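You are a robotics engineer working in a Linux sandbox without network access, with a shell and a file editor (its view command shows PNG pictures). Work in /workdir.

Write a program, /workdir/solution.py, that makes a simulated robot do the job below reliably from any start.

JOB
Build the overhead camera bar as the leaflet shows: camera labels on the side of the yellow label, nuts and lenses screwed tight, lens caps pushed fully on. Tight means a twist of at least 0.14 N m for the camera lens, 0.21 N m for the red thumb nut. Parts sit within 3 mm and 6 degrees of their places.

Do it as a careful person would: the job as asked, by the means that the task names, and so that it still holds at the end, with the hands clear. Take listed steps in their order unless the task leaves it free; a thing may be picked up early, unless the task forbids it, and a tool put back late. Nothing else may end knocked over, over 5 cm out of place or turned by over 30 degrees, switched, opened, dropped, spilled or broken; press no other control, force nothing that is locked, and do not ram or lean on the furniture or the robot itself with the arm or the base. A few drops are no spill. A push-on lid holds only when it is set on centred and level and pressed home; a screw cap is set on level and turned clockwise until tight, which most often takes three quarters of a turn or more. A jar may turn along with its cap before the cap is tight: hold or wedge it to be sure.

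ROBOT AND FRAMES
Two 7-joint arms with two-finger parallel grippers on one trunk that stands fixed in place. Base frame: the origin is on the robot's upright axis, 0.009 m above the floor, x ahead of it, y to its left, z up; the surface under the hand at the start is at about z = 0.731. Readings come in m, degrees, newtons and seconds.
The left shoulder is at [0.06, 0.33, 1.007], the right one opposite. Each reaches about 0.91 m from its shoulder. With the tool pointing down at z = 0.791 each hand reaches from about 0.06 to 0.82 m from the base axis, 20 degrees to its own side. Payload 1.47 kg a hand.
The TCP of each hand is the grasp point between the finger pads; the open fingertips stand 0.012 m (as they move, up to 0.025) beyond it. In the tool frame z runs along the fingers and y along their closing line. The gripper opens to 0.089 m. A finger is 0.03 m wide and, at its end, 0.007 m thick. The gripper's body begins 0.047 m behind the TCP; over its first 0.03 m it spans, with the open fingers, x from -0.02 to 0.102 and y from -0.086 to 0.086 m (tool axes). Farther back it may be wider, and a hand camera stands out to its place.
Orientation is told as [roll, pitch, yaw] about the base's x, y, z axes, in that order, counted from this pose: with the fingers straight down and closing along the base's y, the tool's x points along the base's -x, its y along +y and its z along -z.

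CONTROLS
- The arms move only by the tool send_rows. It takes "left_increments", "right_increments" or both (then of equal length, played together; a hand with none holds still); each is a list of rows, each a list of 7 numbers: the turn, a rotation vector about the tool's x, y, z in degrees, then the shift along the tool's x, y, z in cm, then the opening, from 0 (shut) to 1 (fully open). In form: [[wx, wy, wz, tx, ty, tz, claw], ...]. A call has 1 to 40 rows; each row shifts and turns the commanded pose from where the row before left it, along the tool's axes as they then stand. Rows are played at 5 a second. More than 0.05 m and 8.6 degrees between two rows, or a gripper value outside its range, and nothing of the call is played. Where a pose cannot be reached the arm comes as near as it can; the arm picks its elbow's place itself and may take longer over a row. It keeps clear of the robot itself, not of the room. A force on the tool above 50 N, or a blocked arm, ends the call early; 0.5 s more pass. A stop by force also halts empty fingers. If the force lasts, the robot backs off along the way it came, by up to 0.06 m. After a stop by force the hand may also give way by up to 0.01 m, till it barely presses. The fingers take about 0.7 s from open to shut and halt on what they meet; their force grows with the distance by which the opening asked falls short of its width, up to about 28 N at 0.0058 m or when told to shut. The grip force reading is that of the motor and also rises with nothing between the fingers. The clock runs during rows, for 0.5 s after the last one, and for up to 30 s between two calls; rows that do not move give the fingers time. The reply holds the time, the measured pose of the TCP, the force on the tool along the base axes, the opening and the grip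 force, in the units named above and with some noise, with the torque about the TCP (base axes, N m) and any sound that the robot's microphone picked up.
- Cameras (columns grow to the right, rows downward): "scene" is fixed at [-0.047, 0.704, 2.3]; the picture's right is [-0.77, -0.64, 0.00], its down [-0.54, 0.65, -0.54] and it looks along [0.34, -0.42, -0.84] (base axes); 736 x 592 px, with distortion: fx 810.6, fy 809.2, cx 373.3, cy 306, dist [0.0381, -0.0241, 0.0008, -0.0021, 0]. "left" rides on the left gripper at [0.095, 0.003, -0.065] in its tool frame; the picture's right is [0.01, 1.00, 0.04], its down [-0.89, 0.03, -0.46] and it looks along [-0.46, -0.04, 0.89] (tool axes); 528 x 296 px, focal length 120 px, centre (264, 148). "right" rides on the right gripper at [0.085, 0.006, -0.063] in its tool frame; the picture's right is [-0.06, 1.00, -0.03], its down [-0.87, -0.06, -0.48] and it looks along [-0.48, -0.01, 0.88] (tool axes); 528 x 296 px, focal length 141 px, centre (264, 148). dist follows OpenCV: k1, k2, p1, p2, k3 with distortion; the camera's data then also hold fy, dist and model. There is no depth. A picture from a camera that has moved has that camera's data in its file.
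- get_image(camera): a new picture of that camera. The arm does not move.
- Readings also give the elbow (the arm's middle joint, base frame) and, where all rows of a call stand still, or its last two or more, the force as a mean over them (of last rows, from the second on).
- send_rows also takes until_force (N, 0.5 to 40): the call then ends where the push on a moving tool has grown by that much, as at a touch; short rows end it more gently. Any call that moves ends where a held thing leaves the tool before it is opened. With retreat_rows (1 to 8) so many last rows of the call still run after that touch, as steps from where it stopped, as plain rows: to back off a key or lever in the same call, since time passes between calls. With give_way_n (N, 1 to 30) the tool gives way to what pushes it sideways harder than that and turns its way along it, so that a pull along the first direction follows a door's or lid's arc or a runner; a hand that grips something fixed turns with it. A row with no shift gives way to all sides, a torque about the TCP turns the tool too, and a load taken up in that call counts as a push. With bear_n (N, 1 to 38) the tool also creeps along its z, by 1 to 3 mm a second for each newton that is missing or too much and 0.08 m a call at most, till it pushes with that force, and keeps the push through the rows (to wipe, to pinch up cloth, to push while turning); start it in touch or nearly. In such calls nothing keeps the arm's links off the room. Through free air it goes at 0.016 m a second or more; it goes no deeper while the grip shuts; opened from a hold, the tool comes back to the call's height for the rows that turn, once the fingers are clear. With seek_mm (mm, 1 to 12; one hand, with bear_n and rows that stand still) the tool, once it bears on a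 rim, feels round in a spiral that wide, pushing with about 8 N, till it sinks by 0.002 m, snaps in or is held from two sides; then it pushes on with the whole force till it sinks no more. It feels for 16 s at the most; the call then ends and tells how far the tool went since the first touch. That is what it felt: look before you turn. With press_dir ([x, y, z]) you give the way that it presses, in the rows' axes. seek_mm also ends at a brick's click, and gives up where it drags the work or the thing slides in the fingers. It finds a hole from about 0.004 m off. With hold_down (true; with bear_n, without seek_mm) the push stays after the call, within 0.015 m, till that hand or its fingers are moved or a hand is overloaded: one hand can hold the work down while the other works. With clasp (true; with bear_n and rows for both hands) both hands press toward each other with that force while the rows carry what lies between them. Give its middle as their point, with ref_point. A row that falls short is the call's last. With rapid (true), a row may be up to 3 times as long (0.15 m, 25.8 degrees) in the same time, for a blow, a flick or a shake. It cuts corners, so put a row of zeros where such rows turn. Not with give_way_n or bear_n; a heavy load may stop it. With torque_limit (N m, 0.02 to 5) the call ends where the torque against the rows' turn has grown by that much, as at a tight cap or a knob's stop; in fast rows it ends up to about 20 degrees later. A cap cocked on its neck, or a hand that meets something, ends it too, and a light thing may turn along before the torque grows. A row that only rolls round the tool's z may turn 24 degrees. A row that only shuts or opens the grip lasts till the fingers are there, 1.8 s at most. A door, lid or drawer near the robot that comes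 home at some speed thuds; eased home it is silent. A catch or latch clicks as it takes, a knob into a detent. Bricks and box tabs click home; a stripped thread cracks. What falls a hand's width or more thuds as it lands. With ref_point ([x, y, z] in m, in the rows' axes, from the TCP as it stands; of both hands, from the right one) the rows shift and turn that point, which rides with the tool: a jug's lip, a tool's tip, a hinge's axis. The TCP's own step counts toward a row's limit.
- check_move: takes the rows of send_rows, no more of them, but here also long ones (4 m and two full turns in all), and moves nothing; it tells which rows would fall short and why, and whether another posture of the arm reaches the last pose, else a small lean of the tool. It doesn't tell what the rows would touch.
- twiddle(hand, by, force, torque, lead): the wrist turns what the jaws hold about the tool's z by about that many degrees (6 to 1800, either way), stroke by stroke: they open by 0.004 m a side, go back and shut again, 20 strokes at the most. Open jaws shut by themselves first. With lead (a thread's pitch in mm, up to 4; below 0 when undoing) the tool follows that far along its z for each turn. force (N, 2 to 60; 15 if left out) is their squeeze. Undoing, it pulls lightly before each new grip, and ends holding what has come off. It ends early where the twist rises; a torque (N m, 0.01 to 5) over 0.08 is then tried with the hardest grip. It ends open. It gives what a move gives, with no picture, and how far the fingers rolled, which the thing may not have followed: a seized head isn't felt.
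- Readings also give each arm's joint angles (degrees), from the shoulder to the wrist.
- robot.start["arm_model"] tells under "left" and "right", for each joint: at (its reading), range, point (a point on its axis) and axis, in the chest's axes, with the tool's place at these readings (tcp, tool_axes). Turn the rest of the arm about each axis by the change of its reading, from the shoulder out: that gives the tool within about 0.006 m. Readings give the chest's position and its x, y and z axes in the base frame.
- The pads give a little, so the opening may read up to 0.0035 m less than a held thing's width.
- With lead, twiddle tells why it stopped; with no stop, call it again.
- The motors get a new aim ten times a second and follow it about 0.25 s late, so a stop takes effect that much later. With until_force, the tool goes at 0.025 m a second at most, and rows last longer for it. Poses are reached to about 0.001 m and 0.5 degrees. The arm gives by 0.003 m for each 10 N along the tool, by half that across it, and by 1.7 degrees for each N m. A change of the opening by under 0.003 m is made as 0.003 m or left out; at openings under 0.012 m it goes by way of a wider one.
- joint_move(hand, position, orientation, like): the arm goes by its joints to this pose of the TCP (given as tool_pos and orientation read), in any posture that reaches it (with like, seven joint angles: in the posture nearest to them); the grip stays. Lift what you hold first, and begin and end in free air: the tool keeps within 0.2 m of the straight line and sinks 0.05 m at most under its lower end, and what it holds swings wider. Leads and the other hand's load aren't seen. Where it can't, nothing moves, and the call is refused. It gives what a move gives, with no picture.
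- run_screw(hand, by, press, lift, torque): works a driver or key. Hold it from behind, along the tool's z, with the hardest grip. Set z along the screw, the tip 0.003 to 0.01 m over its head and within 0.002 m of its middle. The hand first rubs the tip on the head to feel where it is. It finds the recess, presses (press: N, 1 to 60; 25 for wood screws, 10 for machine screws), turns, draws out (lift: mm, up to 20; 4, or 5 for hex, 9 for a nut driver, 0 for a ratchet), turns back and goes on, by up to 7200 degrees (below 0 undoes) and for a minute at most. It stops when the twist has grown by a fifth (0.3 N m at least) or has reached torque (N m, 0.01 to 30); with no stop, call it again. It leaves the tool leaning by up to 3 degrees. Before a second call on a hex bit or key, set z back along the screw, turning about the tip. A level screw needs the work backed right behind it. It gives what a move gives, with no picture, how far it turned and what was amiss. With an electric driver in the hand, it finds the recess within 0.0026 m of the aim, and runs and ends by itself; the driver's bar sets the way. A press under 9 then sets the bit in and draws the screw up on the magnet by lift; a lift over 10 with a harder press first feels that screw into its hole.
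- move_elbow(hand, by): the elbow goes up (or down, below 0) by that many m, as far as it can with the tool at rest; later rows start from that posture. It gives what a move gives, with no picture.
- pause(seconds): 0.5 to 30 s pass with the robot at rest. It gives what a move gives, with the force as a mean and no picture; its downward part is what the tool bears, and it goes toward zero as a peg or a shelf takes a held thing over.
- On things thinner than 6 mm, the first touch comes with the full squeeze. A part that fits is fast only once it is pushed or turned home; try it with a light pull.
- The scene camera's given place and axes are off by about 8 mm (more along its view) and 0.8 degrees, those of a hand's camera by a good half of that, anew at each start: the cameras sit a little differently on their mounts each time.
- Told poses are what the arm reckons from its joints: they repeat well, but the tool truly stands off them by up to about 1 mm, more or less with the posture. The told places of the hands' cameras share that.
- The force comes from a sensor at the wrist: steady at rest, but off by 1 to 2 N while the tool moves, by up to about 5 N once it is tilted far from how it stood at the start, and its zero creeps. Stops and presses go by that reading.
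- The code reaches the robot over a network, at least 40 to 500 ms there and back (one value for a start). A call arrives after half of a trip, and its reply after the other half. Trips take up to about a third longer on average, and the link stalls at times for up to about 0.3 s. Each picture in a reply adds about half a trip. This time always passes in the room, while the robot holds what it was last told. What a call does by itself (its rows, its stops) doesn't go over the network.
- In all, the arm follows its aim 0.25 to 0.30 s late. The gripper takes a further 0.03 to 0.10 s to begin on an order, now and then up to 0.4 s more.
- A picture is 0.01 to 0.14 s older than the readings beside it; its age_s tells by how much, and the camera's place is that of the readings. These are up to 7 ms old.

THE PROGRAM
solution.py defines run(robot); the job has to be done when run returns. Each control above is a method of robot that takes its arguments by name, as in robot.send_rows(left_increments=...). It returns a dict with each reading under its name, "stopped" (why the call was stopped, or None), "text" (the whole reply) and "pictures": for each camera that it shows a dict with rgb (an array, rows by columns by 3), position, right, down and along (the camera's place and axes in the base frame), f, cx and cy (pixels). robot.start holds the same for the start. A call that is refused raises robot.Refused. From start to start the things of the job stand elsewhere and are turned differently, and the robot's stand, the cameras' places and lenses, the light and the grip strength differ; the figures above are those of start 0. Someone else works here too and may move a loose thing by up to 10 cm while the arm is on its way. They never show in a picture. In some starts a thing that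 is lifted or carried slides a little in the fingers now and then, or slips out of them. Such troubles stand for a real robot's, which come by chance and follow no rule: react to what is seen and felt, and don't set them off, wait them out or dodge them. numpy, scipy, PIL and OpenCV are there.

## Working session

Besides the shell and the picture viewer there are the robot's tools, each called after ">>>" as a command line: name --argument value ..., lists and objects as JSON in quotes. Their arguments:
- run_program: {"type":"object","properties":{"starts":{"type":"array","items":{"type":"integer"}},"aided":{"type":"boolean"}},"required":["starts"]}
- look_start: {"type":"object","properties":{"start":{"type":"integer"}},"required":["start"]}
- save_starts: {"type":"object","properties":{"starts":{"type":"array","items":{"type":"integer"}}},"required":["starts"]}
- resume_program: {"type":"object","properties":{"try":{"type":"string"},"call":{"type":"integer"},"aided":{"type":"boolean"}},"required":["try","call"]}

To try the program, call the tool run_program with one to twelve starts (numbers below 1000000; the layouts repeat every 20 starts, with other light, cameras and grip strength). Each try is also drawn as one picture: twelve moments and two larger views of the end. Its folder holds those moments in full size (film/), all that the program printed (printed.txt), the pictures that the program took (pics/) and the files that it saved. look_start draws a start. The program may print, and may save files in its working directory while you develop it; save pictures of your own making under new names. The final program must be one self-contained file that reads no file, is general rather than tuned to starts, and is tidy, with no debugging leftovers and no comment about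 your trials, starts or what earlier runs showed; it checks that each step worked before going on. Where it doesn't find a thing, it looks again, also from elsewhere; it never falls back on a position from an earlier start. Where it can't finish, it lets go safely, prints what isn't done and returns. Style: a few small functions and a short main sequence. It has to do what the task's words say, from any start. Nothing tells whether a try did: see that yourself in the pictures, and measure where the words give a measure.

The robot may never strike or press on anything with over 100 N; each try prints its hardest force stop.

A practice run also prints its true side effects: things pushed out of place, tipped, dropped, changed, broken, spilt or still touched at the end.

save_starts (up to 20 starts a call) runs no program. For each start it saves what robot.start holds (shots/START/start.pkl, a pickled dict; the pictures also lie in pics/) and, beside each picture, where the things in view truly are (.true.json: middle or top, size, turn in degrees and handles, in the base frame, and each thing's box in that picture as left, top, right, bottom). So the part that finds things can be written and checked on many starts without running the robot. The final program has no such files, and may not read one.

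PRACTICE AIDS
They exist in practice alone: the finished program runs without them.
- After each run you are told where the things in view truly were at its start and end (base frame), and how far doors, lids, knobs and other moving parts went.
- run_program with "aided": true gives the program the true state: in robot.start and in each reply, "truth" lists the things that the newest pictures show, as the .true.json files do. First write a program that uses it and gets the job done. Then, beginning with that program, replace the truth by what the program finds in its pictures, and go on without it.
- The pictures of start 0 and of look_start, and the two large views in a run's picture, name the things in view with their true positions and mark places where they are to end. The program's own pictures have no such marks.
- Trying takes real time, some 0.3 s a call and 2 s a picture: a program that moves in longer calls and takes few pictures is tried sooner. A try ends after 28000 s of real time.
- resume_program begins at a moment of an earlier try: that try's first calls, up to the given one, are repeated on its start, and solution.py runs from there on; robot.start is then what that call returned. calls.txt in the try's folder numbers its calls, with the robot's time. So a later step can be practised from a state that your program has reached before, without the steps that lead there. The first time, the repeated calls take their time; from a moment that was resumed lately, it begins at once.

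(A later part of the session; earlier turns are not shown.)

```bash
cd /workdir && cat src/f_bench.py src/g_plan.py
```

```text
# ---------------------------------------------------------------- the workplace

CRUISE = 0.16
RECOGNISED, CERTAIN = 0.17, 0.27
REST_HEIGHT = 0.011


class Bench:
    """What is known of the table and the things on it, and how the arms get about over them."""

    def __init__(self, robot, seats):
        self.arms = [Arm(robot, "left"), Arm(robot, "right")]
        self.parked = set()
        self.open_seats = list(seats)
        self.survey_offsets = itertools.cycle((0, 0.05, -0.05))
        self.table, self.scale = TABLE_GUESS, 1.0
        self.bar, self.loose, self.fixtures, self.free_spots = None, [], [], []
        self.last_alarm = np.zeros(3)

    @property
    def things(self):
        return [self.bar] * bool(self.bar) + self.loose + self.fixtures

    def model(self, kind):
        return Thing(kind, shift(z=self.table), self.scale)

    def room(self, points, *but):
        """The distance from the points to the nearest thing."""
        low, high = points.min(0), points.max(0)
        return min([thing.distance(points) for thing in self.things if thing not in but
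                    and norm(np.clip(thing.centre, low, high) - thing.centre) < norm(thing.shape.bounds.half) + 0.06]
                   + [0.06])

    def ease(self, arm, pose, opening, *but, margin=1.0):
        """How well an arm can stand at a pose: 0 if it cannot, up to 1 with room and joint travel to spare."""
        angles = arm.joints(pose, margin)
        if not angles or not arm.joints(at_height(pose, self.table + CRUISE), margin):
            return 0.0
        points = apply(pose, hand_points(round(opening / 2 / MM)))
        room = self.room(points, *but) if points[:, 2].min() > self.table else 0.0
        return np.clip(room / 0.015, 0, 1) * (1 - (angles[6] / 200) ** 2) * min(angles[5] / 40, 1)

    def is_free(self, arm, pose):
        points = hand_points(round(arm.claw * FULL_OPENING / 2 / MM))
        if arm.held:
            points = np.vstack([points, arm.held.points])
        return arm.joints(pose, margin=0.25) and self.room(apply(pose, points)) > 0

    def lift(self, arm):
        if arm.aim[2, 3] < self.table + CRUISE - 0.01:
            arm.move(at_height(arm.aim, self.table + CRUISE), 0.02)

    def withdraw(self, arm, pose):
        """Lifts a hand after it has pressed or screwed, which leaves its commanded pose unknown."""
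        arm.play(arm.way(arm.aim, at_height(arm.aim, self.table + CRUISE), 0.01))
        arm.swing(at_height(pose, self.table + CRUISE))

    def park(self, arm):
        """Takes an arm to its own side, and from whatever posture it has into the usual one."""
        if arm not in self.parked:
            self.lift(arm)
            arm.play(arm.way(arm.aim, arm.drawn_in(at_height(arm.aim, 1.0))))
            arm.swing(tool_pose([0.3, arm.side * 0.62, 1.02], arm.side * 50))
            self.parked.add(arm)

    def go_over(self, arm, goal):
        """Takes a hand to the cruising height over a pose, with the other arm out of its way."""
        self.park(self.arms[arm is self.arms[0]])
        self.parked.discard(arm)
        self.lift(arm)
        goal = at_height(goal, self.table + CRUISE)
        for stops in ([goal], [arm.drawn_in(goal), goal], [arm.drawn_in(arm.aim), arm.drawn_in(goal), goal]):
            if all(self.is_free(arm, pose) for leg in zip([arm.aim] + stops, stops) for pose in arm.way(*leg)[1:]):
                break
        else:
            raise Trouble("there is no free way")
        for stop in stops:
            arm.move(stop)
            if abs(arm.read("joint angles")[2]) > 28:
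                with contextlib.suppress(Trouble):
                    arm.swing(stop)

    def view_of(self, arm, point, stands):
        """A list with a view of a point from the first stand, a camera's spot and yaw, that will do, if any."""
        for (spot, yaw), lean in itertools.product(stands, (0, 15, 30)):
            pose = tool_pose(spot * LEVEL + (self.table + CRUISE) * Z, yaw, lean)
            pose = shift(*(spot - (pose @ arm.mount)[:3, 3]) * LEVEL) @ pose
            right, down, ahead = apply(inv(pose @ arm.mount), point)
            if abs(right) < 1.2 * ahead and -0.7 < down / ahead < 0.25 and self.ease(arm, pose, FULL_OPENING) > 0.3:
                self.go_over(arm, pose)
                return [arm.look()]
        return []

    def look_round(self, thing):
        """Views of a thing from three sides, one of them that of its label."""
        arm = min(self.arms, key=lambda arm: norm(thing.centre - arm.shoulder) + 0.15 * (arm in self.parked))
        views, outward = [], heading(thing.centre - arm.shoulder)
        sides = sorted(wrap(heading(-thing.pose[:, 1]) + np.array([0, 120, 240]) - outward))
        for side in sides[::1 if arm.yaw(arm.aim) < outward else -1]:
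            stands = [(thing.centre + away * turn(z=outward + aside)[:3, 0], outward + aside - twist)
                      for aside in wrap(side + np.array([0, 25, -25, 50, -50, 75, -75])) for away in (0.16, 0.12)
                      for twist in np.clip(aside, -80, 80) * np.array([0.6, 1, 0])]
            views += self.view_of(arm, thing.centre, stands)
        return views

    def inspect(self, thing, may_have_fallen=False):
        """Looks closely at a thing to learn how it lies; if it is gone, looks nearby, and then all over."""
        others = [other for other in self.things if other is not thing]
        for _ in range(3):
            views, expected = self.look_round(thing), thing.centre
            found = [best_way_round(thing, views, others, tumbled=may_have_fallen or thing.kind == "lens")]
            if views and (found[0].score < CERTAIN or thing.kind in ("bar", "plate") or may_have_fallen):
                found += self.search(thing, 1, views, others, may_have_fallen) + self.search_bar(thing.kind, views)
            best = max(found, key=lambda option: option.score * (norm(option.centre - expected) < 0.16))
            if best.score < RECOGNISED:
                break
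            thing.pose, thing.score = best.pose, best.score
            if self.bar.distance(thing.centre) < 0.03:
                fit(self.bar, views, self.things)
            if norm(thing.centre - expected) < 0.03:
                return
        self.survey()
        raise Trouble(f"the {thing.kind} was not where it should be")

    def survey(self):
        """Looks over the whole table, from new places each time, for the bar and the parts that are still loose."""
        views, offset = [], next(self.survey_offsets)
        for arm in self.arms:
            self.park(arm)
            for row, (x, twist) in enumerate(((0.36, 130), (0.5, 70), (0.77, 0), (0.64, -70))):
                for y in (0.07, 0.23, 0.39, 0.55, 0.68)[::1 if row % 2 else -1]:
                    spot = np.array([x, arm.side * y + offset, self.table])
                    yaws = heading(spot - arm.shoulder) + arm.side * twist * np.array([1, 0.5, 0])
                    views += self.view_of(arm, spot + 0.07 * X * (twist == 0), [(spot, yaw) for yaw in yaws])
        if not self.fixtures:
            self.calibrate(views)
        self.recognise(views)

    def calibrate(self, views):
        """Measures the size of the kit, the cameras' seats and the table's height, and finds what stands fixed."""
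        def easily_seen(slack):
            return [thing for kind in ("camera", "cap", "nut", "ring light")
                    for thing in find(self.model(kind), self.missing(kind), views, [], slack=slack)]

        if len(things := easily_seen(slack=7)) < 4:
            raise Trouble("the kit is not to be seen")
        adjust(things, views, self.arms)
        self.scale, self.free_spots = things[0].scale, Plan(views, self.table).free_spots()
        self.touch_table()
        self.bar = self.find_one(self.model("bar"), views)
        adjust([self.bar] + easily_seen(slack=3), views, self.arms)
        self.scale = self.bar.scale
        plate = self.find_one(self.model("plate"), views)
        leaflet = find_leaflet(views, self.table)
        self.fixtures = [leaflet, replace(leaflet, kind="leaflet stand"), replace(plate, kind="plate rest")]

    def touch_table(self):
        """Feels for the table top: the pictures tell only how high the cameras are over it."""
        arm = min(self.arms, key=lambda arm: arm in self.parked)
        pose = tool_pose(self.free_spots[0] + finger_length(0) * Z, heading(self.free_spots[0] - arm.shoulder))
        arm.claw = 0.0
        self.go_over(arm, pose)
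        arm.move(shift(z=0.04) @ pose)
        if not arm.lower(pose[2, 3] - 0.04, MM, 2.5):
            raise Trouble("the table is not to be felt")
        error = arm.pose[2, 3] - pose[2, 3]
        self.lift(arm)
        self.table += error
        for each in self.arms:
            each.mount_error = inv(each.mount) @ shift(z=-error) @ each.mount @ each.mount_error

    def missing(self, kind):
        return sum(seat.kind == kind for seat in self.open_seats)

    def search(self, like, count, views, others, may_have_fallen=False):
        """So many things like a given one: lying in the usual way or, failing that, in any other."""
        others, found = [other for other in others if other.kind != "plate rest"], []
        for tumbled in (False, like.kind != "bar"):
            if sum(thing.score > CERTAIN for thing in found) < count or may_have_fallen:
                model = like.moved(shift(z=self.table + REST_HEIGHT * (like.kind == "plate" and not tumbled)))
                found = distinct(found + find(model, count, views, others, tumbled), count)
        return found

    def search_bar(self, kind, views):
        """What looks like the part that is due and lies on the bar, in its seat or in any other way."""
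        seat, others = self.open_seats[0], [thing for thing in self.things if thing.kind != kind]
        if kind != seat.kind:
            return []
        found = [best_way_round(seat.part(self.bar, height), views, others) for height in (seat.rest, seat.entry)]
        for height in {20, 55, seat.entry}:
            model = Thing(kind, shift(z=seat.part(self.bar, height).foot), self.scale)
            found += find(model, 2, best_views(views, self.bar, 8), others, tumbled=True)
        for thing in found:
            settle(thing, best_views(views, thing, 6), others)
        return [thing for thing in found if self.bar.distance(thing.points) < 3 * MM and thing.overlap(self.bar) < 0.2]

    def find_one(self, like, views):
        found = self.search(like, 1, views, self.fixtures)
        if not found or found[0].score < RECOGNISED:
            raise Trouble(f"the {like.kind} is not to be seen")
        return found[0]

    def recognise(self, views):
        self.bar, self.loose = self.find_one(self.bar, views), []
        for kind in ("plate", "camera", "cap", "nut", "lens", "ring light", "spacer"):
            found = self.search(self.model(kind), self.missing(kind), views, self.things)
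            found += self.search_bar(kind, views)
            self.loose += [thing for thing in distinct(found, self.missing(kind)) if thing.score > RECOGNISED]

    def add_to_bar(self, seat):
        part = seat.part(self.bar)
        place = np.array([seat.along, 0, seat.home]) * MM
        self.bar.shape = Shape(*self.bar.shape.solids, *(replace(solid, centre=solid.centre + place)
                                                         for solid in part.shape.solids if solid.half.max() > 2 * MM))
        self.loose = [thing for thing in self.loose if norm(thing.centre - part.centre) > 0.015]
        self.open_seats.remove(seat)


# ---------------------------------------------------------------- planning

@dataclass(frozen=True)
class Seat:
    """A part's place along the bar and the heights of its foot, in millimetres of the nominal size."""
    kind: str
    along: float
    entry: float  # where it first meets the work
    rest: float  # where it comes to rest
    home: float  # where it ends when fastened
    play: float = 3.5  # how much higher it may be felt to rest

    def part(self, bar, height=None):
        place = np.array([self.along, 0, height or self.rest]) * MM * bar.scale
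        return Thing(self.kind, bar.pose @ shift(*place), bar.scale)

    def holds(self, thing, bar):
        wanted = self.part(bar)
        label_right = thing.kind != "camera" or thing.pose[:3, 1] @ wanted.pose[:3, 1] > 0.99
        return thing.upright and label_right and norm((thing.centre - wanted.centre) * [1, 1, 1.5]) < 3 * MM


@dataclass
class Grasp:
    arm: Arm
    pose: np.ndarray
    width: float
    opening: float
    tip_by: float


FINGERTIPS_OVER_FOOT = {"camera": 15, "spacer": 8, "plate": -5, "nut": 6, "lens": 18, "ring light": 3, "cap": 2.5}
FINGER_PLAY = 0.014
PAD = np.mgrid[-15:16, 0:1, -30:1].reshape(3, -1).T * MM
EASY = 0.15
# A stance is the lean of the tool, and the angle by which the thing is then tipped.
STRAIGHT, LEANING = [(0, 0)], [(lean, 0) for lean in (0, 15, -15, 25, -25, 35, 45, 55, 62)]
TIPPING = [(60, -90), (-30, 90), (55, -90), (-35, 90)]


def grasp_pose(thing, table, yaw, lean, tip_by=0):
    """Where the tool holds a thing with its pads centred on it, and the width there."""
    pose = tool_pose(0 * Z, yaw, lean)
    width = np.ptp(thing.points @ pose[:3, 1])
    pad = apply(pose, PAD + finger_length(width) * Z)
    over_foot = FINGERTIPS_OVER_FOOT[thing.kind] if thing.pose[2, 2] > 0.7 else 3
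    height = max(thing.foot + (min(over_foot, 6) if lean else over_foot) * MM, table + 1.5 * MM) - pad[:, 2].min()
    point = -pad[pad[:, 2] + height < thing.centre[2] + thing.extent(Z)].mean(0) * LEVEL
    if tip_by:
        downward = -np.sign(tip_by) * turn(z=yaw)[:3, 0]
        point -= downward * max(((pad + point) @ downward).max() - thing.extent(downward) + 3.5 * MM, 0)
    return shift(*thing.centre * LEVEL + point + height * Z) @ pose, width


def grasps(bench, thing, stances, least_ease=0.005):
    """The grasps that can be made in the given stances, the easiest first.

    For far and tight places there are makeshift ones: at any yaw, with the very fingertips and with little play.
    """
    axes = thing.pose[:3, :3].T
    across, period = Y, 15
    if thing.kind == "plate":
        across, period = axes[1], 180
    elif thing.kind == "camera" or thing.lying or thing.askew:
        across = axes[np.abs(axes[:, 2]).argmin()] if thing.kind == "camera" else np.cross(Z, axes[2])
        period = 180 if thing.askew else 90
    rated = []
    for (lean, tip_by), angle in itertools.product(stances, range(0, 360, 5)):
        yaw, makeshift = heading(across) + 90 + angle, angle % period > 0
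        if makeshift and (lean < 35 or tip_by or thing.kind == "plate"):
            continue
        if tip_by and thing.lying and np.sign(tip_by) * turn(z=yaw)[:3, 0] @ axes[2] < 0.5:
            continue
        pose, width = grasp_pose(thing, bench.table, yaw, lean, tip_by)
        pose, opening = shift(*-4 * MM * makeshift * turn(z=yaw)[:3, 0]) @ pose, width + FINGER_PLAY / (1 + makeshift)
        worth = (1 - abs(lean) / 100) / (1 + abs(pose[:3, 1] @ axes[2]) + 2 * makeshift)
        rated += [(worth * bench.ease(arm, pose, opening, thing, margin=1 / (1 + makeshift)),
                   Grasp(arm, pose, width, opening, tip_by)) for arm in bench.arms]
    return [grasp for ease, grasp in sorted(rated, key=lambda entry: -entry[0]) if ease > least_ease]


def destinations(bench, thing, grasp, options):
    """Those of the options, copies of a thing, to which a grasp can take it, the easiest first."""
    eases = [bench.ease(grasp.arm, option.pose @ inv(thing.pose) @ grasp.pose, grasp.opening, thing)
             for option in options]
    return [options[k] for k in np.argsort(eases)[::-1] if eases[k] > EASY]


def seating_move(bench, thing, seat):
    """A grasp and a destination that take a thing straight to its seat, or None."""
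    wanted = seat.part(bench.bar)
    options = [wanted.moved(wanted.pose @ turn(z=yaw))
               for yaw in range(0, 360, {"camera": 360, "plate": 180}.get(thing.kind, 15))]
    for grasp in grasps(bench, thing, LEANING) if thing.kind == "plate" else grasps(bench, thing, STRAIGHT, EASY):
        for goal in destinations(bench, thing, grasp, options):
            return grasp, goal
    return None


def resting_places(bench, thing, grasp):
    """Copies of a thing, set down from a grasp on free spots of the table."""
    tipped = thing.turned(turn(*grasp.tip_by * grasp.pose[:3, 1] @ thing.pose[:3, :3]), bench.table).levelled()
    if thing.kind == "plate":
        on_rest = [thing.moved(bench.fixtures[-1].pose @ spin) for spin in QUARTERS[::2]]
        yield from destinations(bench, thing, grasp, on_rest)
    centred = shift(*-tipped.centre * LEVEL) @ tipped.pose
    for spot in bench.free_spots:
        options = [thing.moved(shift(*spot * LEVEL) @ turn(z=yaw) @ centred) for yaw in range(0, 360, 20)]
        yield from [goal for goal in destinations(bench, thing, grasp, options)
                    if bench.room(goal.points, thing) > 0.03]


def tipping_move(bench, thing, seat):
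    """A grasp and a destination on the table that turn a thing a quarter nearer to upright, or None."""
    for grasp in grasps(bench, thing, TIPPING, EASY):
        for goal in resting_places(bench, thing, grasp):
            if seating_move(bench, goal, seat) if goal.upright else grasps(bench, goal, TIPPING, EASY):
                return grasp, goal
    return None


def staging_move(bench, thing, seat):
    """A grasp and a destination on the table from which a thing can be taken further, or None."""
    if not thing.levelled().upright and (move := tipping_move(bench, thing, seat)):
        return move
    for grasp in grasps(bench, thing, LEANING)[:8]:
        for goal in resting_places(bench, thing, grasp):
            if (seating_move if goal.upright else tipping_move)(bench, goal, seat):
                return grasp, goal
    return None
```

```bash
cd /workdir && cat src/h_handle.py src/z_main.py dev/log.py dev/drops.py
```

```text
# ---------------------------------------------------------------- handling

def approach(bench, arm, pose, thing, clearance):
    """Brings a hand close over a pose at a thing, and makes sure that the thing is still there."""
    bench.go_over(arm, pose)
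    arm.move(shift(z=clearance) @ pose, 0.02)
    seen = thing.moved(thing.pose)
    judge(seen, [arm.look()], [other for other in bench.things if other is not thing])
    looked_again = norm(thing.centre - bench.last_alarm) < 1.5 * MM
    if (seen.score < RECOGNISED or norm(seen.centre - thing.centre) > 3 * MM) and not looked_again:
        bench.last_alarm = thing.centre
        raise Trouble(f"the {thing.kind} has moved")
    return seen


def reach_round(bench, grasp, thing):
    grasp.arm.claw = grasp.opening / FULL_OPENING
    approach(bench, grasp.arm, grasp.pose, thing, 0.04)
    if grasp.arm.lower(grasp.pose[2, 3], 4 * MM, 3) > 1.5 * MM:
        raise Trouble("the fingers met something")


def pick(bench, thing, grasp):
    arm = grasp.arm
    reach_round(bench, grasp, thing)
    arm.set_opening(0)
    if abs(arm.read("opening") + MM - grasp.width) > 3.5 * MM:
        release(arm)
        raise Trouble(f"the grip missed the {thing.kind}")
    bench.loose.remove(thing)
    held = thing.moved(inv(arm.pose) @ thing.pose)
    arm.held = held.moved(shift(y=-held.centre[1]) @ held.pose)


def release(arm):
    arm.held = None
    arm.set_opening(arm.read("opening") + 0.01)


def look_in_hand(arm, held, doubts):
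    """Takes a view and fits a held part to it; returns the view and the part, in the tool's frame."""
    view = arm.look()
    view.held.pose = view.tool @ held.pose
    judge(view.held, [view], [], doubts, slack=8)
    return view, replace(view.held, pose=inv(view.tool) @ view.held.pose)


def set_down(bench, arm, goal):
    pose = goal.pose @ inv(arm.held.pose)
    bench.go_over(arm, pose)
    arm.move(shift(z=0.025) @ pose, 0.02)
    arm.lower(pose[2, 3] - 3 * MM, 1.5 * MM, 2)
    if not arm.holding:
        raise Trouble(f"the {goal.kind} slipped out")
    release(arm)
    bench.loose.append(goal)


def insert(arm, entry, rest, play):
    """Feels the held part on to the work, which it meets with the tool at one height and rests on at the other."""
    unloaded = arm.read("force")
    for radius in np.array([1.5, 1.5, 2, 2.5, 3, 3]) * MM:
        if not arm.lower(max(min(entry, arm.aim[2, 3]) - 5 * MM, rest - 2 * MM), 0.6 * MM, 2):
            arm.lower(rest - 2 * MM, 1.5 * MM, 3)
        if not arm.holding:
            break
        if arm.pose[2, 3] < rest + play:
            return
        arm.wiggle(radius)
        arm.play([shift(*np.clip(arm.read("force") - unloaded, -3, 3) * LEVEL * 0.4 * MM) @ arm.aim])
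    raise Trouble(f"the {arm.held.kind} does not go on")


def put_in_seat(bench, arm, goal, seat):
    on_bar, depth = inv(bench.bar.pose) @ goal.pose, (seat.entry - seat.rest) * MM * bench.scale
    _, at_first = look_in_hand(arm, arm.held, FLAT)
    pose, views = goal.pose @ inv(arm.held.pose), []
    if goal.kind == "plate":
        bench.go_over(arm, max((pose @ shift(y=aside) for aside in (-0.12, 0.12)),
                               key=lambda beside: bench.ease(arm, at_height(beside, bench.table + CRUISE), 0)))
        views.append(arm.look())
    bench.go_over(arm, pose)
    for clearance in (0.015, 0.004):
        view, now = look_in_hand(arm, at_first, UP_AND_DOWN)
        views.append(view)
        if now.score < 0.5 * at_first.score:
            raise Trouble(f"the {goal.kind} has turned in the fingers")
        if judge(bench.bar, views, bench.things) < RECOGNISED:
            raise Trouble("the bar has moved")
        goal.pose = bench.bar.pose @ on_bar
        pose = goal.pose @ inv(now.pose @ inv(at_first.pose) @ arm.held.pose)
        arm.move(at_height(pose, arm.aim[2, 3]))
        if arm.lower(pose[2, 3] + depth + clearance, 5 * MM, 4):
            raise Trouble(f"the {goal.kind} met something")
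    insert(arm, pose[2, 3] + depth, pose[2, 3], seat.play * MM)
    release(arm)
    bench.loose.append(goal)


def free_hand(bench, thing, grasp):
    """After trouble on the way, sets the held thing down wherever it can be, or finds where it fell."""
    arm = grasp.arm
    for goal in 2 * [next(resting_places(bench, thing, grasp), thing), thing]:
        with contextlib.suppress(Trouble):
            if arm.holding:
                return set_down(bench, arm, goal)
    if arm.holding:
        arm.lower(bench.table, 4 * MM, 3)
    release(arm)
    bench.loose.append(thing.moved(shift(*(arm.pose[:3, 3] - thing.centre) * LEVEL) @ thing.pose))
    return bench.inspect(bench.loose[-1], may_have_fallen=True)


def carry(bench, thing, grasp, goal, seat=None):
    """Takes a thing to a seat or, with none given, to a place on the table; it never ends holding it."""
    arm = grasp.arm
    pick(bench, thing, grasp)
    try:
        if seat:
            put_in_seat(bench, arm, goal, seat)
        else:
            set_down(bench, arm, goal)
    except Trouble:
        free_hand(bench, thing, grasp)
        raise


# ---------------------------------------------------------------- the job

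SEATS = [Seat(kind, along, *heights) for kind, places, *heights in (
    ("camera", POCKETS, 20, 14, 14, 1.7),
    ("spacer", STUDS, 71.5, 20, 20),
    ("plate", [0], 71.5, 50, 50),
    ("nut", STUDS, 71.5, 60.7, 55),
    ("lens", POCKETS, 58, 56.9, 54),
    ("ring light", POCKETS, 94, 55, 55),
    ("cap", POCKETS, 94, 85, 85)) for along in places]
THREADS = {"nut": (1.0, 0.28), "lens": (0.8, 0.21)}  # lead in mm, torque in N m
CAP_FORCE = 36


def place(bench, seat):
    """Brings a part to its seat, by way of the table if need be, and makes sure that it sits there."""
    parts = [thing for thing in bench.loose if thing.kind == seat.kind]
    thing = min(parts, key=lambda part: norm(part.centre - seat.part(bench.bar).centre), default=None)
    for _ in range(7 if thing else 0):
        bench.inspect(thing)
        if seat.holds(thing, bench.bar):
            return thing
        seating = thing.upright and seating_move(bench, thing, seat)
        if not (move := seating or staging_move(bench, thing, seat)):
            break
        grasp, goal = move
        carry(bench, thing, grasp, goal, seating and seat)
        thing = goal
    bench.survey()
    raise Trouble(f"no {seat.kind} can be brought to its place")


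def grasp_at(bench, part):
    for grasp in grasps(bench, part, STRAIGHT):
        return grasp
    raise Trouble(f"the {part.kind} is out of reach")


def screw_tight(bench, seat, part):
    """Screws a part down; tells whether it came tight after about the turns that its thread has."""
    grasp, (lead, torque) = grasp_at(bench, part), THREADS[seat.kind]
    arm, thread = grasp.arm, 360 * (seat.rest - seat.home) / lead
    reach_round(bench, grasp, bench.bar)
    rolled, stopped = 0, None
    while not stopped and rolled < 2 * thread:
        stopped = arm.call("twiddle", hand=arm.name, by=1440, lead=lead, torque=torque)
        rolled += arm.reply["fingers rolled"]
    tight = "torque asked for" in (stopped or "") and rolled > thread / 2
    for _ in range(0 if tight or not stopped else int(rolled / 900) + 1):
        if arm.call("twiddle", hand=arm.name, by=-1080, lead=-lead, torque=2 * torque):
            release(arm)
            break
    bench.withdraw(arm, grasp.pose)
    return tight


def press_home(bench, cap):
    """Presses a cap down with the shut fingers; tells whether it is fully on."""
    grasp = grasp_at(bench, cap)
    arm, on_top = grasp.arm, cap.centre[2] + cap.extent(Z) + finger_length(0)
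    arm.claw = 0.0
    approach(bench, arm, at_height(grasp.pose, on_top), bench.bar, 0.012)
    arm.lower(on_top - 3 * MM, MM, 3)
    arm.play([arm.aim] * 15, bear_n=CAP_FORCE, give_way_n=3)
    gap = arm.pose[2, 3] - on_top
    bench.withdraw(arm, grasp.pose)
    return abs(gap) < 2.5 * MM


def mount(bench, seat):
    """Puts a part in its seat and fastens it; one that won't fasten is taken off again."""
    part, fast = place(bench, seat), True
    if seat.kind in THREADS:
        fast = screw_tight(bench, seat, part)
    elif seat.kind == "cap":
        fast = press_home(bench, part)
    if not fast:
        if move := staging_move(bench, part, seat):
            carry(bench, part, *move)
        raise Trouble(f"the {seat.kind} does not come tight")
    bench.add_to_bar(seat)


def insist(bench, step, *arguments):
    """Does a step; after any trouble it looks afresh at the bar, or at the whole table, and tries again."""
    for attempt in range(8):
        try:
            return step(bench, *arguments)
        except Trouble as trouble:
            print(f"{trouble}; trying again")
        with contextlib.suppress(Trouble):
            if bench.fixtures:
                if attempt % 3 == 2:
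                    bench.survey()
                bench.inspect(bench.bar)
    return step(bench, *arguments)


def run(robot):
    bench = Bench(robot, SEATS)
    try:
        insist(bench, Bench.survey)
        insist(bench, Bench.inspect, bench.bar)
        for seat in SEATS:
            insist(bench, mount, seat)
    except Trouble as trouble:
        print(f"stopped: {trouble}")
        print("not done:", ", ".join(seat.kind for seat in bench.open_seats))
    for arm in 2 * bench.arms:
        with contextlib.suppress(Trouble):
            bench.park(arm)


# ---------------- dev logging
import pickle, time, traceback
np.set_printoptions(precision=1, suppress=True, linewidth=250)
_N = {'camera bar':'bar','clamp plate':'plate','blue camera':'camera','ring light':'ring light','orange lens cap':'cap','bar spacer':'spacer','camera lens':'lens','red thumb nut':'nut'}
_S = dict(n=2, bench=None, truth=[], clock=0, calls=0, depth=0)
def log(*a):
    with open('log.txt', 'a') as f: print('%6.1f c%d p%d' % (_S['clock'], _S['calls'], _S['n']), *a, file=f)
def vs_truth(t):
    ts = [u for u in _S['truth'] if _N.get(u['name']) == t.kind]
    if not ts: return ''
    u = min(ts, key=lambda u: norm(u['centre'] - t.centre))
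    c = t.centre if t.kind != 'bar' else t.pose[:3, 3] + u['size'][2] / 2 * Z
    return 'err %s yaw %.0f tilt %s' % ((c - u['centre']) * 1000, wrap(heading(t.pose[:, 0]) - u['yaw']) if t.kind in SQUARE else 0, u['tilt'])
def desc(t): return '%s %s up%.0f h%.0f sc%.2f' % (t.kind, t.centre * 1000, t.pose[2, 2], heading(t.pose[:, 2 if t.lying else 0]), t.score)
def pack(t): return (t.kind, t.pose.copy(), t.scale, [(s.centre, s.half, s.corner, s.colour) for s in t.shape.solids] if t.kind == 'bar' else None)
def state(b):
    return dict(table=b.table, scale=b.scale, bar=b.bar and pack(b.bar), loose=[pack(t) for t in b.loose], fixtures=[pack(t) for t in b.fixtures], spots=np.array(b.free_spots), seats=len(b.open_seats), parked=[a.name for a in b.parked], calls=_S['calls'],
                arms={a.name: dict(mount=a.mount, mount_error=a.mount_error, calibrated=a.calibrated, white=a.white, claw=a.claw, aim=a.aim, held=a.held and pack(a.held)) for a in b.arms})
class Spy:
    def __init__(s, robot): s.robot = robot; s.start = robot.start; s.Refused = robot.Refused
    def __getattr__(s, name):
        def f(**k):
            _S['calls'] += 1
            r = getattr(s.robot, name)(**k); _S['clock'] = r.get('clock', _S['clock'])
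            if name == 'get_image':
                _S['n'] += 1; _S['truth'] = r.get('truth') or []
                if b := _S['bench']:
                    a = [a for a in b.arms if a.name == k['camera']][0]; p = dict(r['pictures'][a.name]); del p['rgb']
                    with open('views.pkl', 'ab') as o: pickle.dump(dict(p, n=_S['n'], cam=a.name, opening=a.read('opening'), truth=_S['truth'], state=state(b)), o)
            else:
                h = k.get('hand') or ('left' if 'left_increments' in k else 'right')
                if r.get('sound') or name == 'twiddle' or 'bear_n' in k or (r['stopped'] and 'as much as was asked' not in r['stopped']):
                    log('  !', name, r['stopped'], r.get('sound', ''), r.get('fingers rolled', ''), np.array(r[h + '_tool_pos']) * 1000, r[h + '_force'], r[h + '_opening'])
            return r
        return f
def hook(owner, name, after=None, before=None):
    inner = getattr(owner, name) if owner else globals()[name]
    def f(*a, **k):
        if before: before(*a, **k)
        try: r = inner(*a, **k)
        except Trouble as e:
            if not hasattr(e, 'told'): e.told = 1; log('TROUBLE in', name, e)
            raise
        if after: after(r, *a, **k)
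        return r
    f.__name__ = name
    setattr(owner, name, f) if owner else globals().__setitem__(name, f)
hook(Bench, '__init__', lambda r, b, *a: _S.update(bench=b))
hook(Bench, 'survey', lambda r, b, *a: log('survey table %.1f scale %.4f' % (b.table * 1000, b.scale), len(b.loose), *['\n      ' + desc(t) for t in b.things[:-2]]))
hook(Bench, 'touch_table', lambda r, b: log('touched %.1f' % (b.table * 1000)), lambda b: log('seen %.1f' % (b.table * 1000)))
hook(Bench, 'inspect', lambda r, b, t, *a, **k: log('inspect', desc(t), vs_truth(t)))
hook(Bench, 'go_over')
hook(Arm, 'swing', None, lambda a, g, p=None: p and log('  SHORT at', a.pose[:3, 3] * 1000, a.read('joint angles'), a.reply['text'][:150].replace(chr(10), ' ')))
hook(Arm, 'move', lambda r, a, *k: norm((a.pose - a.aim)[:3, 3]) > .003 and log('  LAG', (a.pose - a.aim)[:3, 3] * 1000, a.read('joint angles')))
hook(Bench, 'add_to_bar', lambda r, b, s: (log('DONE', s.kind, s.along), pickle.dump(state(b), open('state%d.pkl' % _S['calls'], 'wb'))))
hook(None, 'approach', lambda r, b, a, p, t, c: log(' approach', (r.centre - t.centre) @ a.aim[:3, :3] * 1000, 'sc%.2f' % r.score))
hook(None, 'pick', lambda r, b, t, g: log(' picked', g.arm.name, 'lean %.0f' % np.degrees(np.arcsin(g.pose[2, 0])), g.tip_by, 'w %.1f/%.1f' % (g.arm.read('opening') * 1000, g.width * 1000), g.arm.read('force'), 'J', g.arm.read('joint angles')))
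hook(None, 'look_in_hand', lambda r, a, *t: log('  hold', r[1].centre * 1000, 'sc%.2f' % r[1].score, vs_truth(r[1].moved(r[0].tool @ r[1].pose))))
hook(None, 'insert', lambda r, a, e, z, p: log('  in %.1f' % (1000 * (a.pose[2, 3] - z)), a.read('force')), lambda a, e, z, p: (_S.update(depth=z), log('  bar', desc(_S['bench'].bar), vs_truth(_S['bench'].bar), 'lag', (a.pose - a.aim)[:3, 3] * 1000, a.read('force'))))
hook(Arm, 'wiggle', lambda r, a, *k: log('  wiggled at %.1f' % (1000 * (a.pose[2, 3] - _S['depth'])), a.read('force')))
for _f in ('mount', 'place', 'screw_tight', 'press_home', 'put_in_seat', 'set_down'): hook(None, _f)
_run = run
def run(robot):
    t0 = time.time()
    try: _run(Spy(robot))
    except Exception: log(traceback.format_exc()); print(traceback.format_exc()[-200:])
    print('end clock', _S['clock'], 'real', round(time.time() - t0), 'cpu', round(time.process_time()))
# ---------------- dev: forced drops
_D = dict(rng=None, at=None, done=set())
def _arm_drop(r, b, t, g):
    _D['rng'] = _D['rng'] or np.random.default_rng(int(b.table * 1e7))
    key, rng = b.open_seats[0], _D['rng']
    _D['at'] = None
    if key not in _D['done'] and rng.random() < 0.55:
        _D['at'] = [rng.choice(['lift', 'cruise', 'lower'], p=[.3, .45, .25]), rng.uniform(.45, 1)]
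hook(None, 'pick', _arm_drop)
_play = Arm.play
def _dropping_play(self, poses, **k):
    if self.held and _D['at'] and len(poses) > 3:
        d = poses[-1][:3, 3] - self.aim[:3, 3]
        phase = 'lift' if d[2] > .03 else 'lower' if d[2] < -.02 else 'cruise' if norm(d) > .03 else ''
        if phase == _D['at'][0]:
            n = max(int(len(poses) * _D['at'][1]), 2); _D['at'] = None; _D['done'].add(_S['bench'].open_seats[0])
            chain = [self.aim] + poses[:n]; claw = float((self.read('opening') + .008) / FULL_OPENING)
            rows = [[*turn_between(a, b).tolist(), *(100 * (inv(a) @ b)[:3, 3]).tolist(), 0. if i < n - 2 else claw] for i, (a, b) in enumerate(zip(chain, chain[1:]))]
            self.call('send_rows', **{self.name + '_increments': rows}); self.aim = chain[-1]; self.claw = claw
            log('DROP', self.held.kind, phase, self.pose[:3, 3] * 1000)
            _S['bench'].lift(self); self.set_opening(0)
            return 'dropped'
    return _play(self, poses, **k)
Arm.play = _dropping_play
print = lambda *a, _p=print, **k: _p(*a, **k) if 'trying again' not in a[0] else None
def _run(robot):
    bench = Bench(robot, SEATS); fails = 0
    insist(bench, Bench.survey); insist(bench, Bench.inspect, bench.bar)
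    for seat in SEATS:
        try: insist(bench, mount, seat)
        except Trouble as e:
            log('FAILED', seat, e); print('FAILED', seat.kind, e); bench.open_seats.remove(seat); fails += 1
            if fails > 1 or seat.kind in ('camera', 'plate', 'lens'): break
        if _S['clock'] > 5500: print('time'); break
    for a in bench.arms: bench.park(a)
```

```bash
cd /workdir && for s in 170 171 172 173 174 175 176 177 178 179 185 187; do echo "== $s $(grep -c DROP runs/033_start$s/log.txt) drops"; grep -E "FAILED" runs/033_start$s/log.txt | cut -c1-160; done; grep -nE "DROP|TROUBLE|FAILED|DONE|!|inspect nut" runs/033_start174/log.txt | cut -c1-200 | tail -70
```

```text
== 170 11 drops
== 171 12 drops
== 172 9 drops
4480.5 c2094 p810 FAILED Seat(kind='lens', along=125, entry=58, rest=56.9, home=54, play=3.5) the lens was not where it should be
== 173 9 drops
== 174 7 drops
2711.8 c1494 p533 FAILED Seat(kind='nut', along=-62.5, entry=71.5, rest=60.7, home=55, play=3.5) the nut has moved
== 175 7 drops
3026.0 c1235 p475 FAILED Seat(kind='nut', along=-62.5, entry=71.5, rest=60.7, home=55, play=3.5) the grip missed the nut
3971.8 c1629 p628 FAILED Seat(kind='nut', along=62.5, entry=71.5, rest=60.7, home=55, play=3.5) the grip missed the nut
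== 176 4 drops
2786.1 c1387 p600 FAILED Seat(kind='plate', along=0, entry=71.5, rest=50, home=50, play=3.5) no plate can be brought to its place
== 177 8 drops
2614.2 c1472 p634 FAILED Seat(kind='spacer', along=62.5, entry=71.5, rest=20, home=20, play=3.5) the spacer was not where it should be
== 178 3 drops
2602.6 c1225 p535 FAILED Seat(kind='camera', along=125, entry=20, rest=14, home=14, play=1.7) no camera can be brought to its place
== 179 13 drops
== 185 3 drops
1627.3 c740 p285 FAILED Seat(kind='nut', along=-62.5, entry=71.5, rest=60.7, home=55, play=3.5) the grip missed the nut
3277.9 c1579 p663 FAILED Seat(kind='nut', along=62.5, entry=71.5, rest=60.7, home=55, play=3.5) no nut can be brought to its place
== 187 11 drops
5354.4 c2451 p939 FAILED Seat(kind='ring light', along=125, entry=94, rest=55, home=55, play=3.5) no ring light can be brought to its place
7106.4 c3446 p1398 FAILED Seat(kind='cap', along=-125, entry=94, rest=85, home=85, play=3.5) no cap can be brought to its place
77: 644.0 c321 p115 DONE camera 125
79: 665.7 c333 p119 TROUBLE in approach the spacer has moved
90: 749.8 c379 p135 DONE spacer -62.5
102: 827.1 c420 p145 DONE spacer 62.5
112: 893.5 c452 p156 DONE plate 0
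113: 918.2 c459 p159 inspect nut [ 507.6 -394.   747.9] up1 h53 sc0.56 err [-0.4 -0.  -1.1] yaw 0 tilt 0
117: 930.8 c467 p161 DROP nut cruise [ 528.3 -241.7  899.9]
118: 932.0 c468 p161 TROUBLE in move dropped
119: 958.9 c481 p167 inspect nut [ 432.6 -349.7  747.9] up-1 h-123 sc0.38 
121: 988.4 c494 p173 inspect nut [ 432.6 -349.7  747.9] up-1 h-112 sc0.37 
123:1000.6 c500 p174 TROUBLE in pick the grip missed the nut
125:1025.9 c514 p180 inspect nut [ 430.5 -349.3  747.9] up-1 h-93 sc0.36 
127:1037.9 c520 p181 TROUBLE in pick the grip missed the nut
143:1198.8 c620 p227 inspect nut [ 428.  -349.1  747.9] up1 h44 sc0.28 
144:1202.7 c623 p228 TROUBLE in approach the nut has moved
146:1226.9 c636 p234 inspect nut [ 428.1 -349.   747.9] up1 h44 sc0.29 
155:1271.2 c663 p241 inspect nut [552.7 -61.7 801.4] up1 h-147 sc0.48 err [-0.3 -0.7 -6.6] yaw 0 tilt 180
164:1322.3 c691 p248 inspect nut [550.9 -63.8 801.5] up1 h7 sc0.49 err [-0.1 -0.8 -6.5] yaw 0 tilt 180
173:1372.9 c719 p255 inspect nut [547.6 -63.7 801.8] up1 h-145 sc0.50 err [-1.4 -0.7 -6.2] yaw 0 tilt 180
185:1444.3 c755 p262 inspect nut [544.8 -62.3 801.5] up1 h-153 sc0.50 
194:1495.3 c783 p269 inspect nut [541.7 -62.6 801.5] up1 h8 sc0.45 err [-0.3 -0.6 -6.5] yaw 0 tilt 180
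203:1544.6 c811 p276 inspect nut [539.7 -62.4 801.9] up1 h-163 sc0.50 err [-1.3 -0.4 -6.1] yaw 0 tilt 180
227:1700.7 c923 p320 TROUBLE in place no nut can be brought to its place
229:1755.5 c936 p326 inspect nut [537.3 -62.5 801.4] up1 h-179 sc0.46 err [-0.7 -0.5 -6.6] yaw 0 tilt 180
237:1799.0 c963 p333 inspect nut [538.  -59.4 802.2] up1 h10 sc0.36 err [-1.  -0.4 -5.8] yaw 0 tilt 180
245:1850.0 c990 p340 inspect nut [533.  -57.9 801.7] up1 h59 sc0.48 err [-1.   0.1 -6.3] yaw 0 tilt 180
253:1890.2 c1014 p347 inspect nut [532.1 -57.4 801.8] up1 h3 sc0.48 err [ 0.1 -0.4 -6.2] yaw 0 tilt 180
261:1942.6 c1041 p354 inspect nut [528.4 -54.9 802.3] up1 h12 sc0.40 err [-0.6  0.1 -5.7] yaw 0 tilt 180
269:1993.5 c1068 p361 inspect nut [526.9 -54.2 801.8] up1 h-141 sc0.48 err [-1.1 -0.2 -6.2] yaw 0 tilt 180
278:2042.0 c1096 p368 inspect nut [524.2 -54.3 801.5] up1 h-2 sc0.49 err [-0.8 -0.3 -6.5] yaw 0 tilt 180
301:2190.2 c1204 p412 TROUBLE in place no nut can be brought to its place
317:2375.1 c1303 p458 inspect nut [522.1 -56.9 801.9] up1 h34 sc0.48 
325:2418.7 c1330 p465 inspect nut [518.9 -56.4 801.8] up1 h66 sc0.39 
330:2438.3 c1339 p468 TROUBLE in put_in_seat the bar has moved
331:2442.5 c1341 p468   ! send_rows stopped in row 8 (left hand): the force on the tool passed its limit at 66 N (the readings are from after the stop); the commanded pose is now the measured one   [4
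332:2442.5 c1341 p468 TROUBLE in move stopped in row 8 (left hand): the force on the tool passed its limit at 66 N (the readings are from after the stop); the commanded pose is now the measured one
333:2453.7 c1349 p471 inspect nut [398.2   6.3 801.8] up1 h55 sc0.41 
335:2494.6 c1368 p480 inspect nut [398.3   6.1 801.8] up1 h55 sc0.33 
340:2515.7 c1380 p483 TROUBLE in put_in_seat the bar has moved
341:2518.8 c1381 p483   ! send_rows stopped in row 8 (right hand): the held thing left the tool; the commanded pose is now the measured one   [ 347.9 -142.3  901.4] [-0.2, 1.0, 0.9] 0.0
342:2518.8 c1381 p483 TROUBLE in move stopped in row 8 (right hand): the held thing left the tool; the commanded pose is now the measured one
357:2644.7 c1475 p526 TROUBLE in inspect the nut was not where it should be
359:2696.2 c1488 p532 inspect nut [ 340.5 -124.   801.6] up1 h169 sc0.48 
360:2711.8 c1494 p533 TROUBLE in approach the nut has moved
361:2711.8 c1494 p533 FAILED Seat(kind='nut', along=-62.5, entry=71.5, rest=60.7, home=55, play=3.5) the nut has moved
362:2729.4 c1504 p536 inspect nut [ 340.4 -124.   801.6] up1 h152 sc0.48 
366:2740.9 c1511 p538 DROP nut lift [ 340.1 -123.9  898.8]
367:2742.0 c1512 p538 TROUBLE in move dropped
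368:2750.9 c1519 p541 inspect nut [ 336.  -114.9  801.9] up1 h34 sc0.45 err [-1.   0.1 -6.1] yaw 0 tilt 180
370:2777.3 c1531 p547 inspect nut [ 335.7 -115.5  801.9] up1 h31 sc0.47 
374:2787.9 c1538 p549   ! send_rows stopped in row 6 (right hand): the held thing left the tool; the commanded pose is now the measured one   [ 336.4 -114.8  901.9] [0.1, 0.5, 0.9] 0.0
375:2787.9 c1538 p549 TROUBLE in move stopped in row 6 (right hand): the held thing left the tool; the commanded pose is now the measured one
376:2797.9 c1545 p552 inspect nut [333.  -95.  801.7] up1 h22 sc0.45 
378:2824.7 c1557 p558 inspect nut [333.1 -95.  801.7] up1 h-1 sc0.50 
382:2834.9 c1564 p560   ! send_rows stopped in row 6 (right hand): the held thing left the tool; the commanded pose is now the measured one   [332.9 -95.1 900.4] [-0.1, 0.7, 0.8] 0.0
383:2834.9 c1564 p560 TROUBLE in move stopped in row 6 (right hand): the held thing left the tool; the commanded pose is now the measured one
397:2959.8 c1657 p603 TROUBLE in inspect the nut was not where it should be
412:3144.7 c1758 p649 inspect nut [ 731.7 -347.8  747.9] up1 h40 sc0.59 err [ 402.7 -276.8  -60.1] yaw 0 tilt 180
420:3186.9 c1784 p656 inspect nut [ 356.5 -190.1  806.4] up1 h52 sc0.46 
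422:3255.6 c1789 p657   ! twiddle None  1070.0 [ 356.6 -189.7  827.1] [0.0, 0.3, 1.7] 0.0384
423:3315.6 c1790 p657   ! twiddle None  930.0 [ 356.3 -189.5  824.7] [0.3, 0.3, 0.8] 0.0384
424:3348.5 c1791 p657   ! twiddle the twist at the wrist rose to the torque asked for  233.0 [ 355.4 -189.7  824.5] [-0.1, 0.4, 1.1] 0.0384
425:3352.2 c1793 p657 DONE nut 62.5
434:3428.9 c1829 p666 DROP lens lift [447.2   8.9 870.6]
435:3431.4 c1831 p666 TROUBLE in move dropped
448:3588.8 c1882 p683   ! twiddle None  1050.0 [315.1 -13.  835.3] [1.1, 0.2, -1.1] 0.0456
449:3623.0 c1883 p683   ! twiddle the twist at the wrist rose to the torque asked for  240.0 [314.3 -13.1 834.9] [1.0, 0.3, -1.2] 0.0462
450:3626.6 c1885 p683 DONE lens -125
454:3658.7 c1900 p687 DROP lens lift [783.6 -33.6 870.5]
455:3661.3 c1902 p687 TROUBLE in move dropped
```

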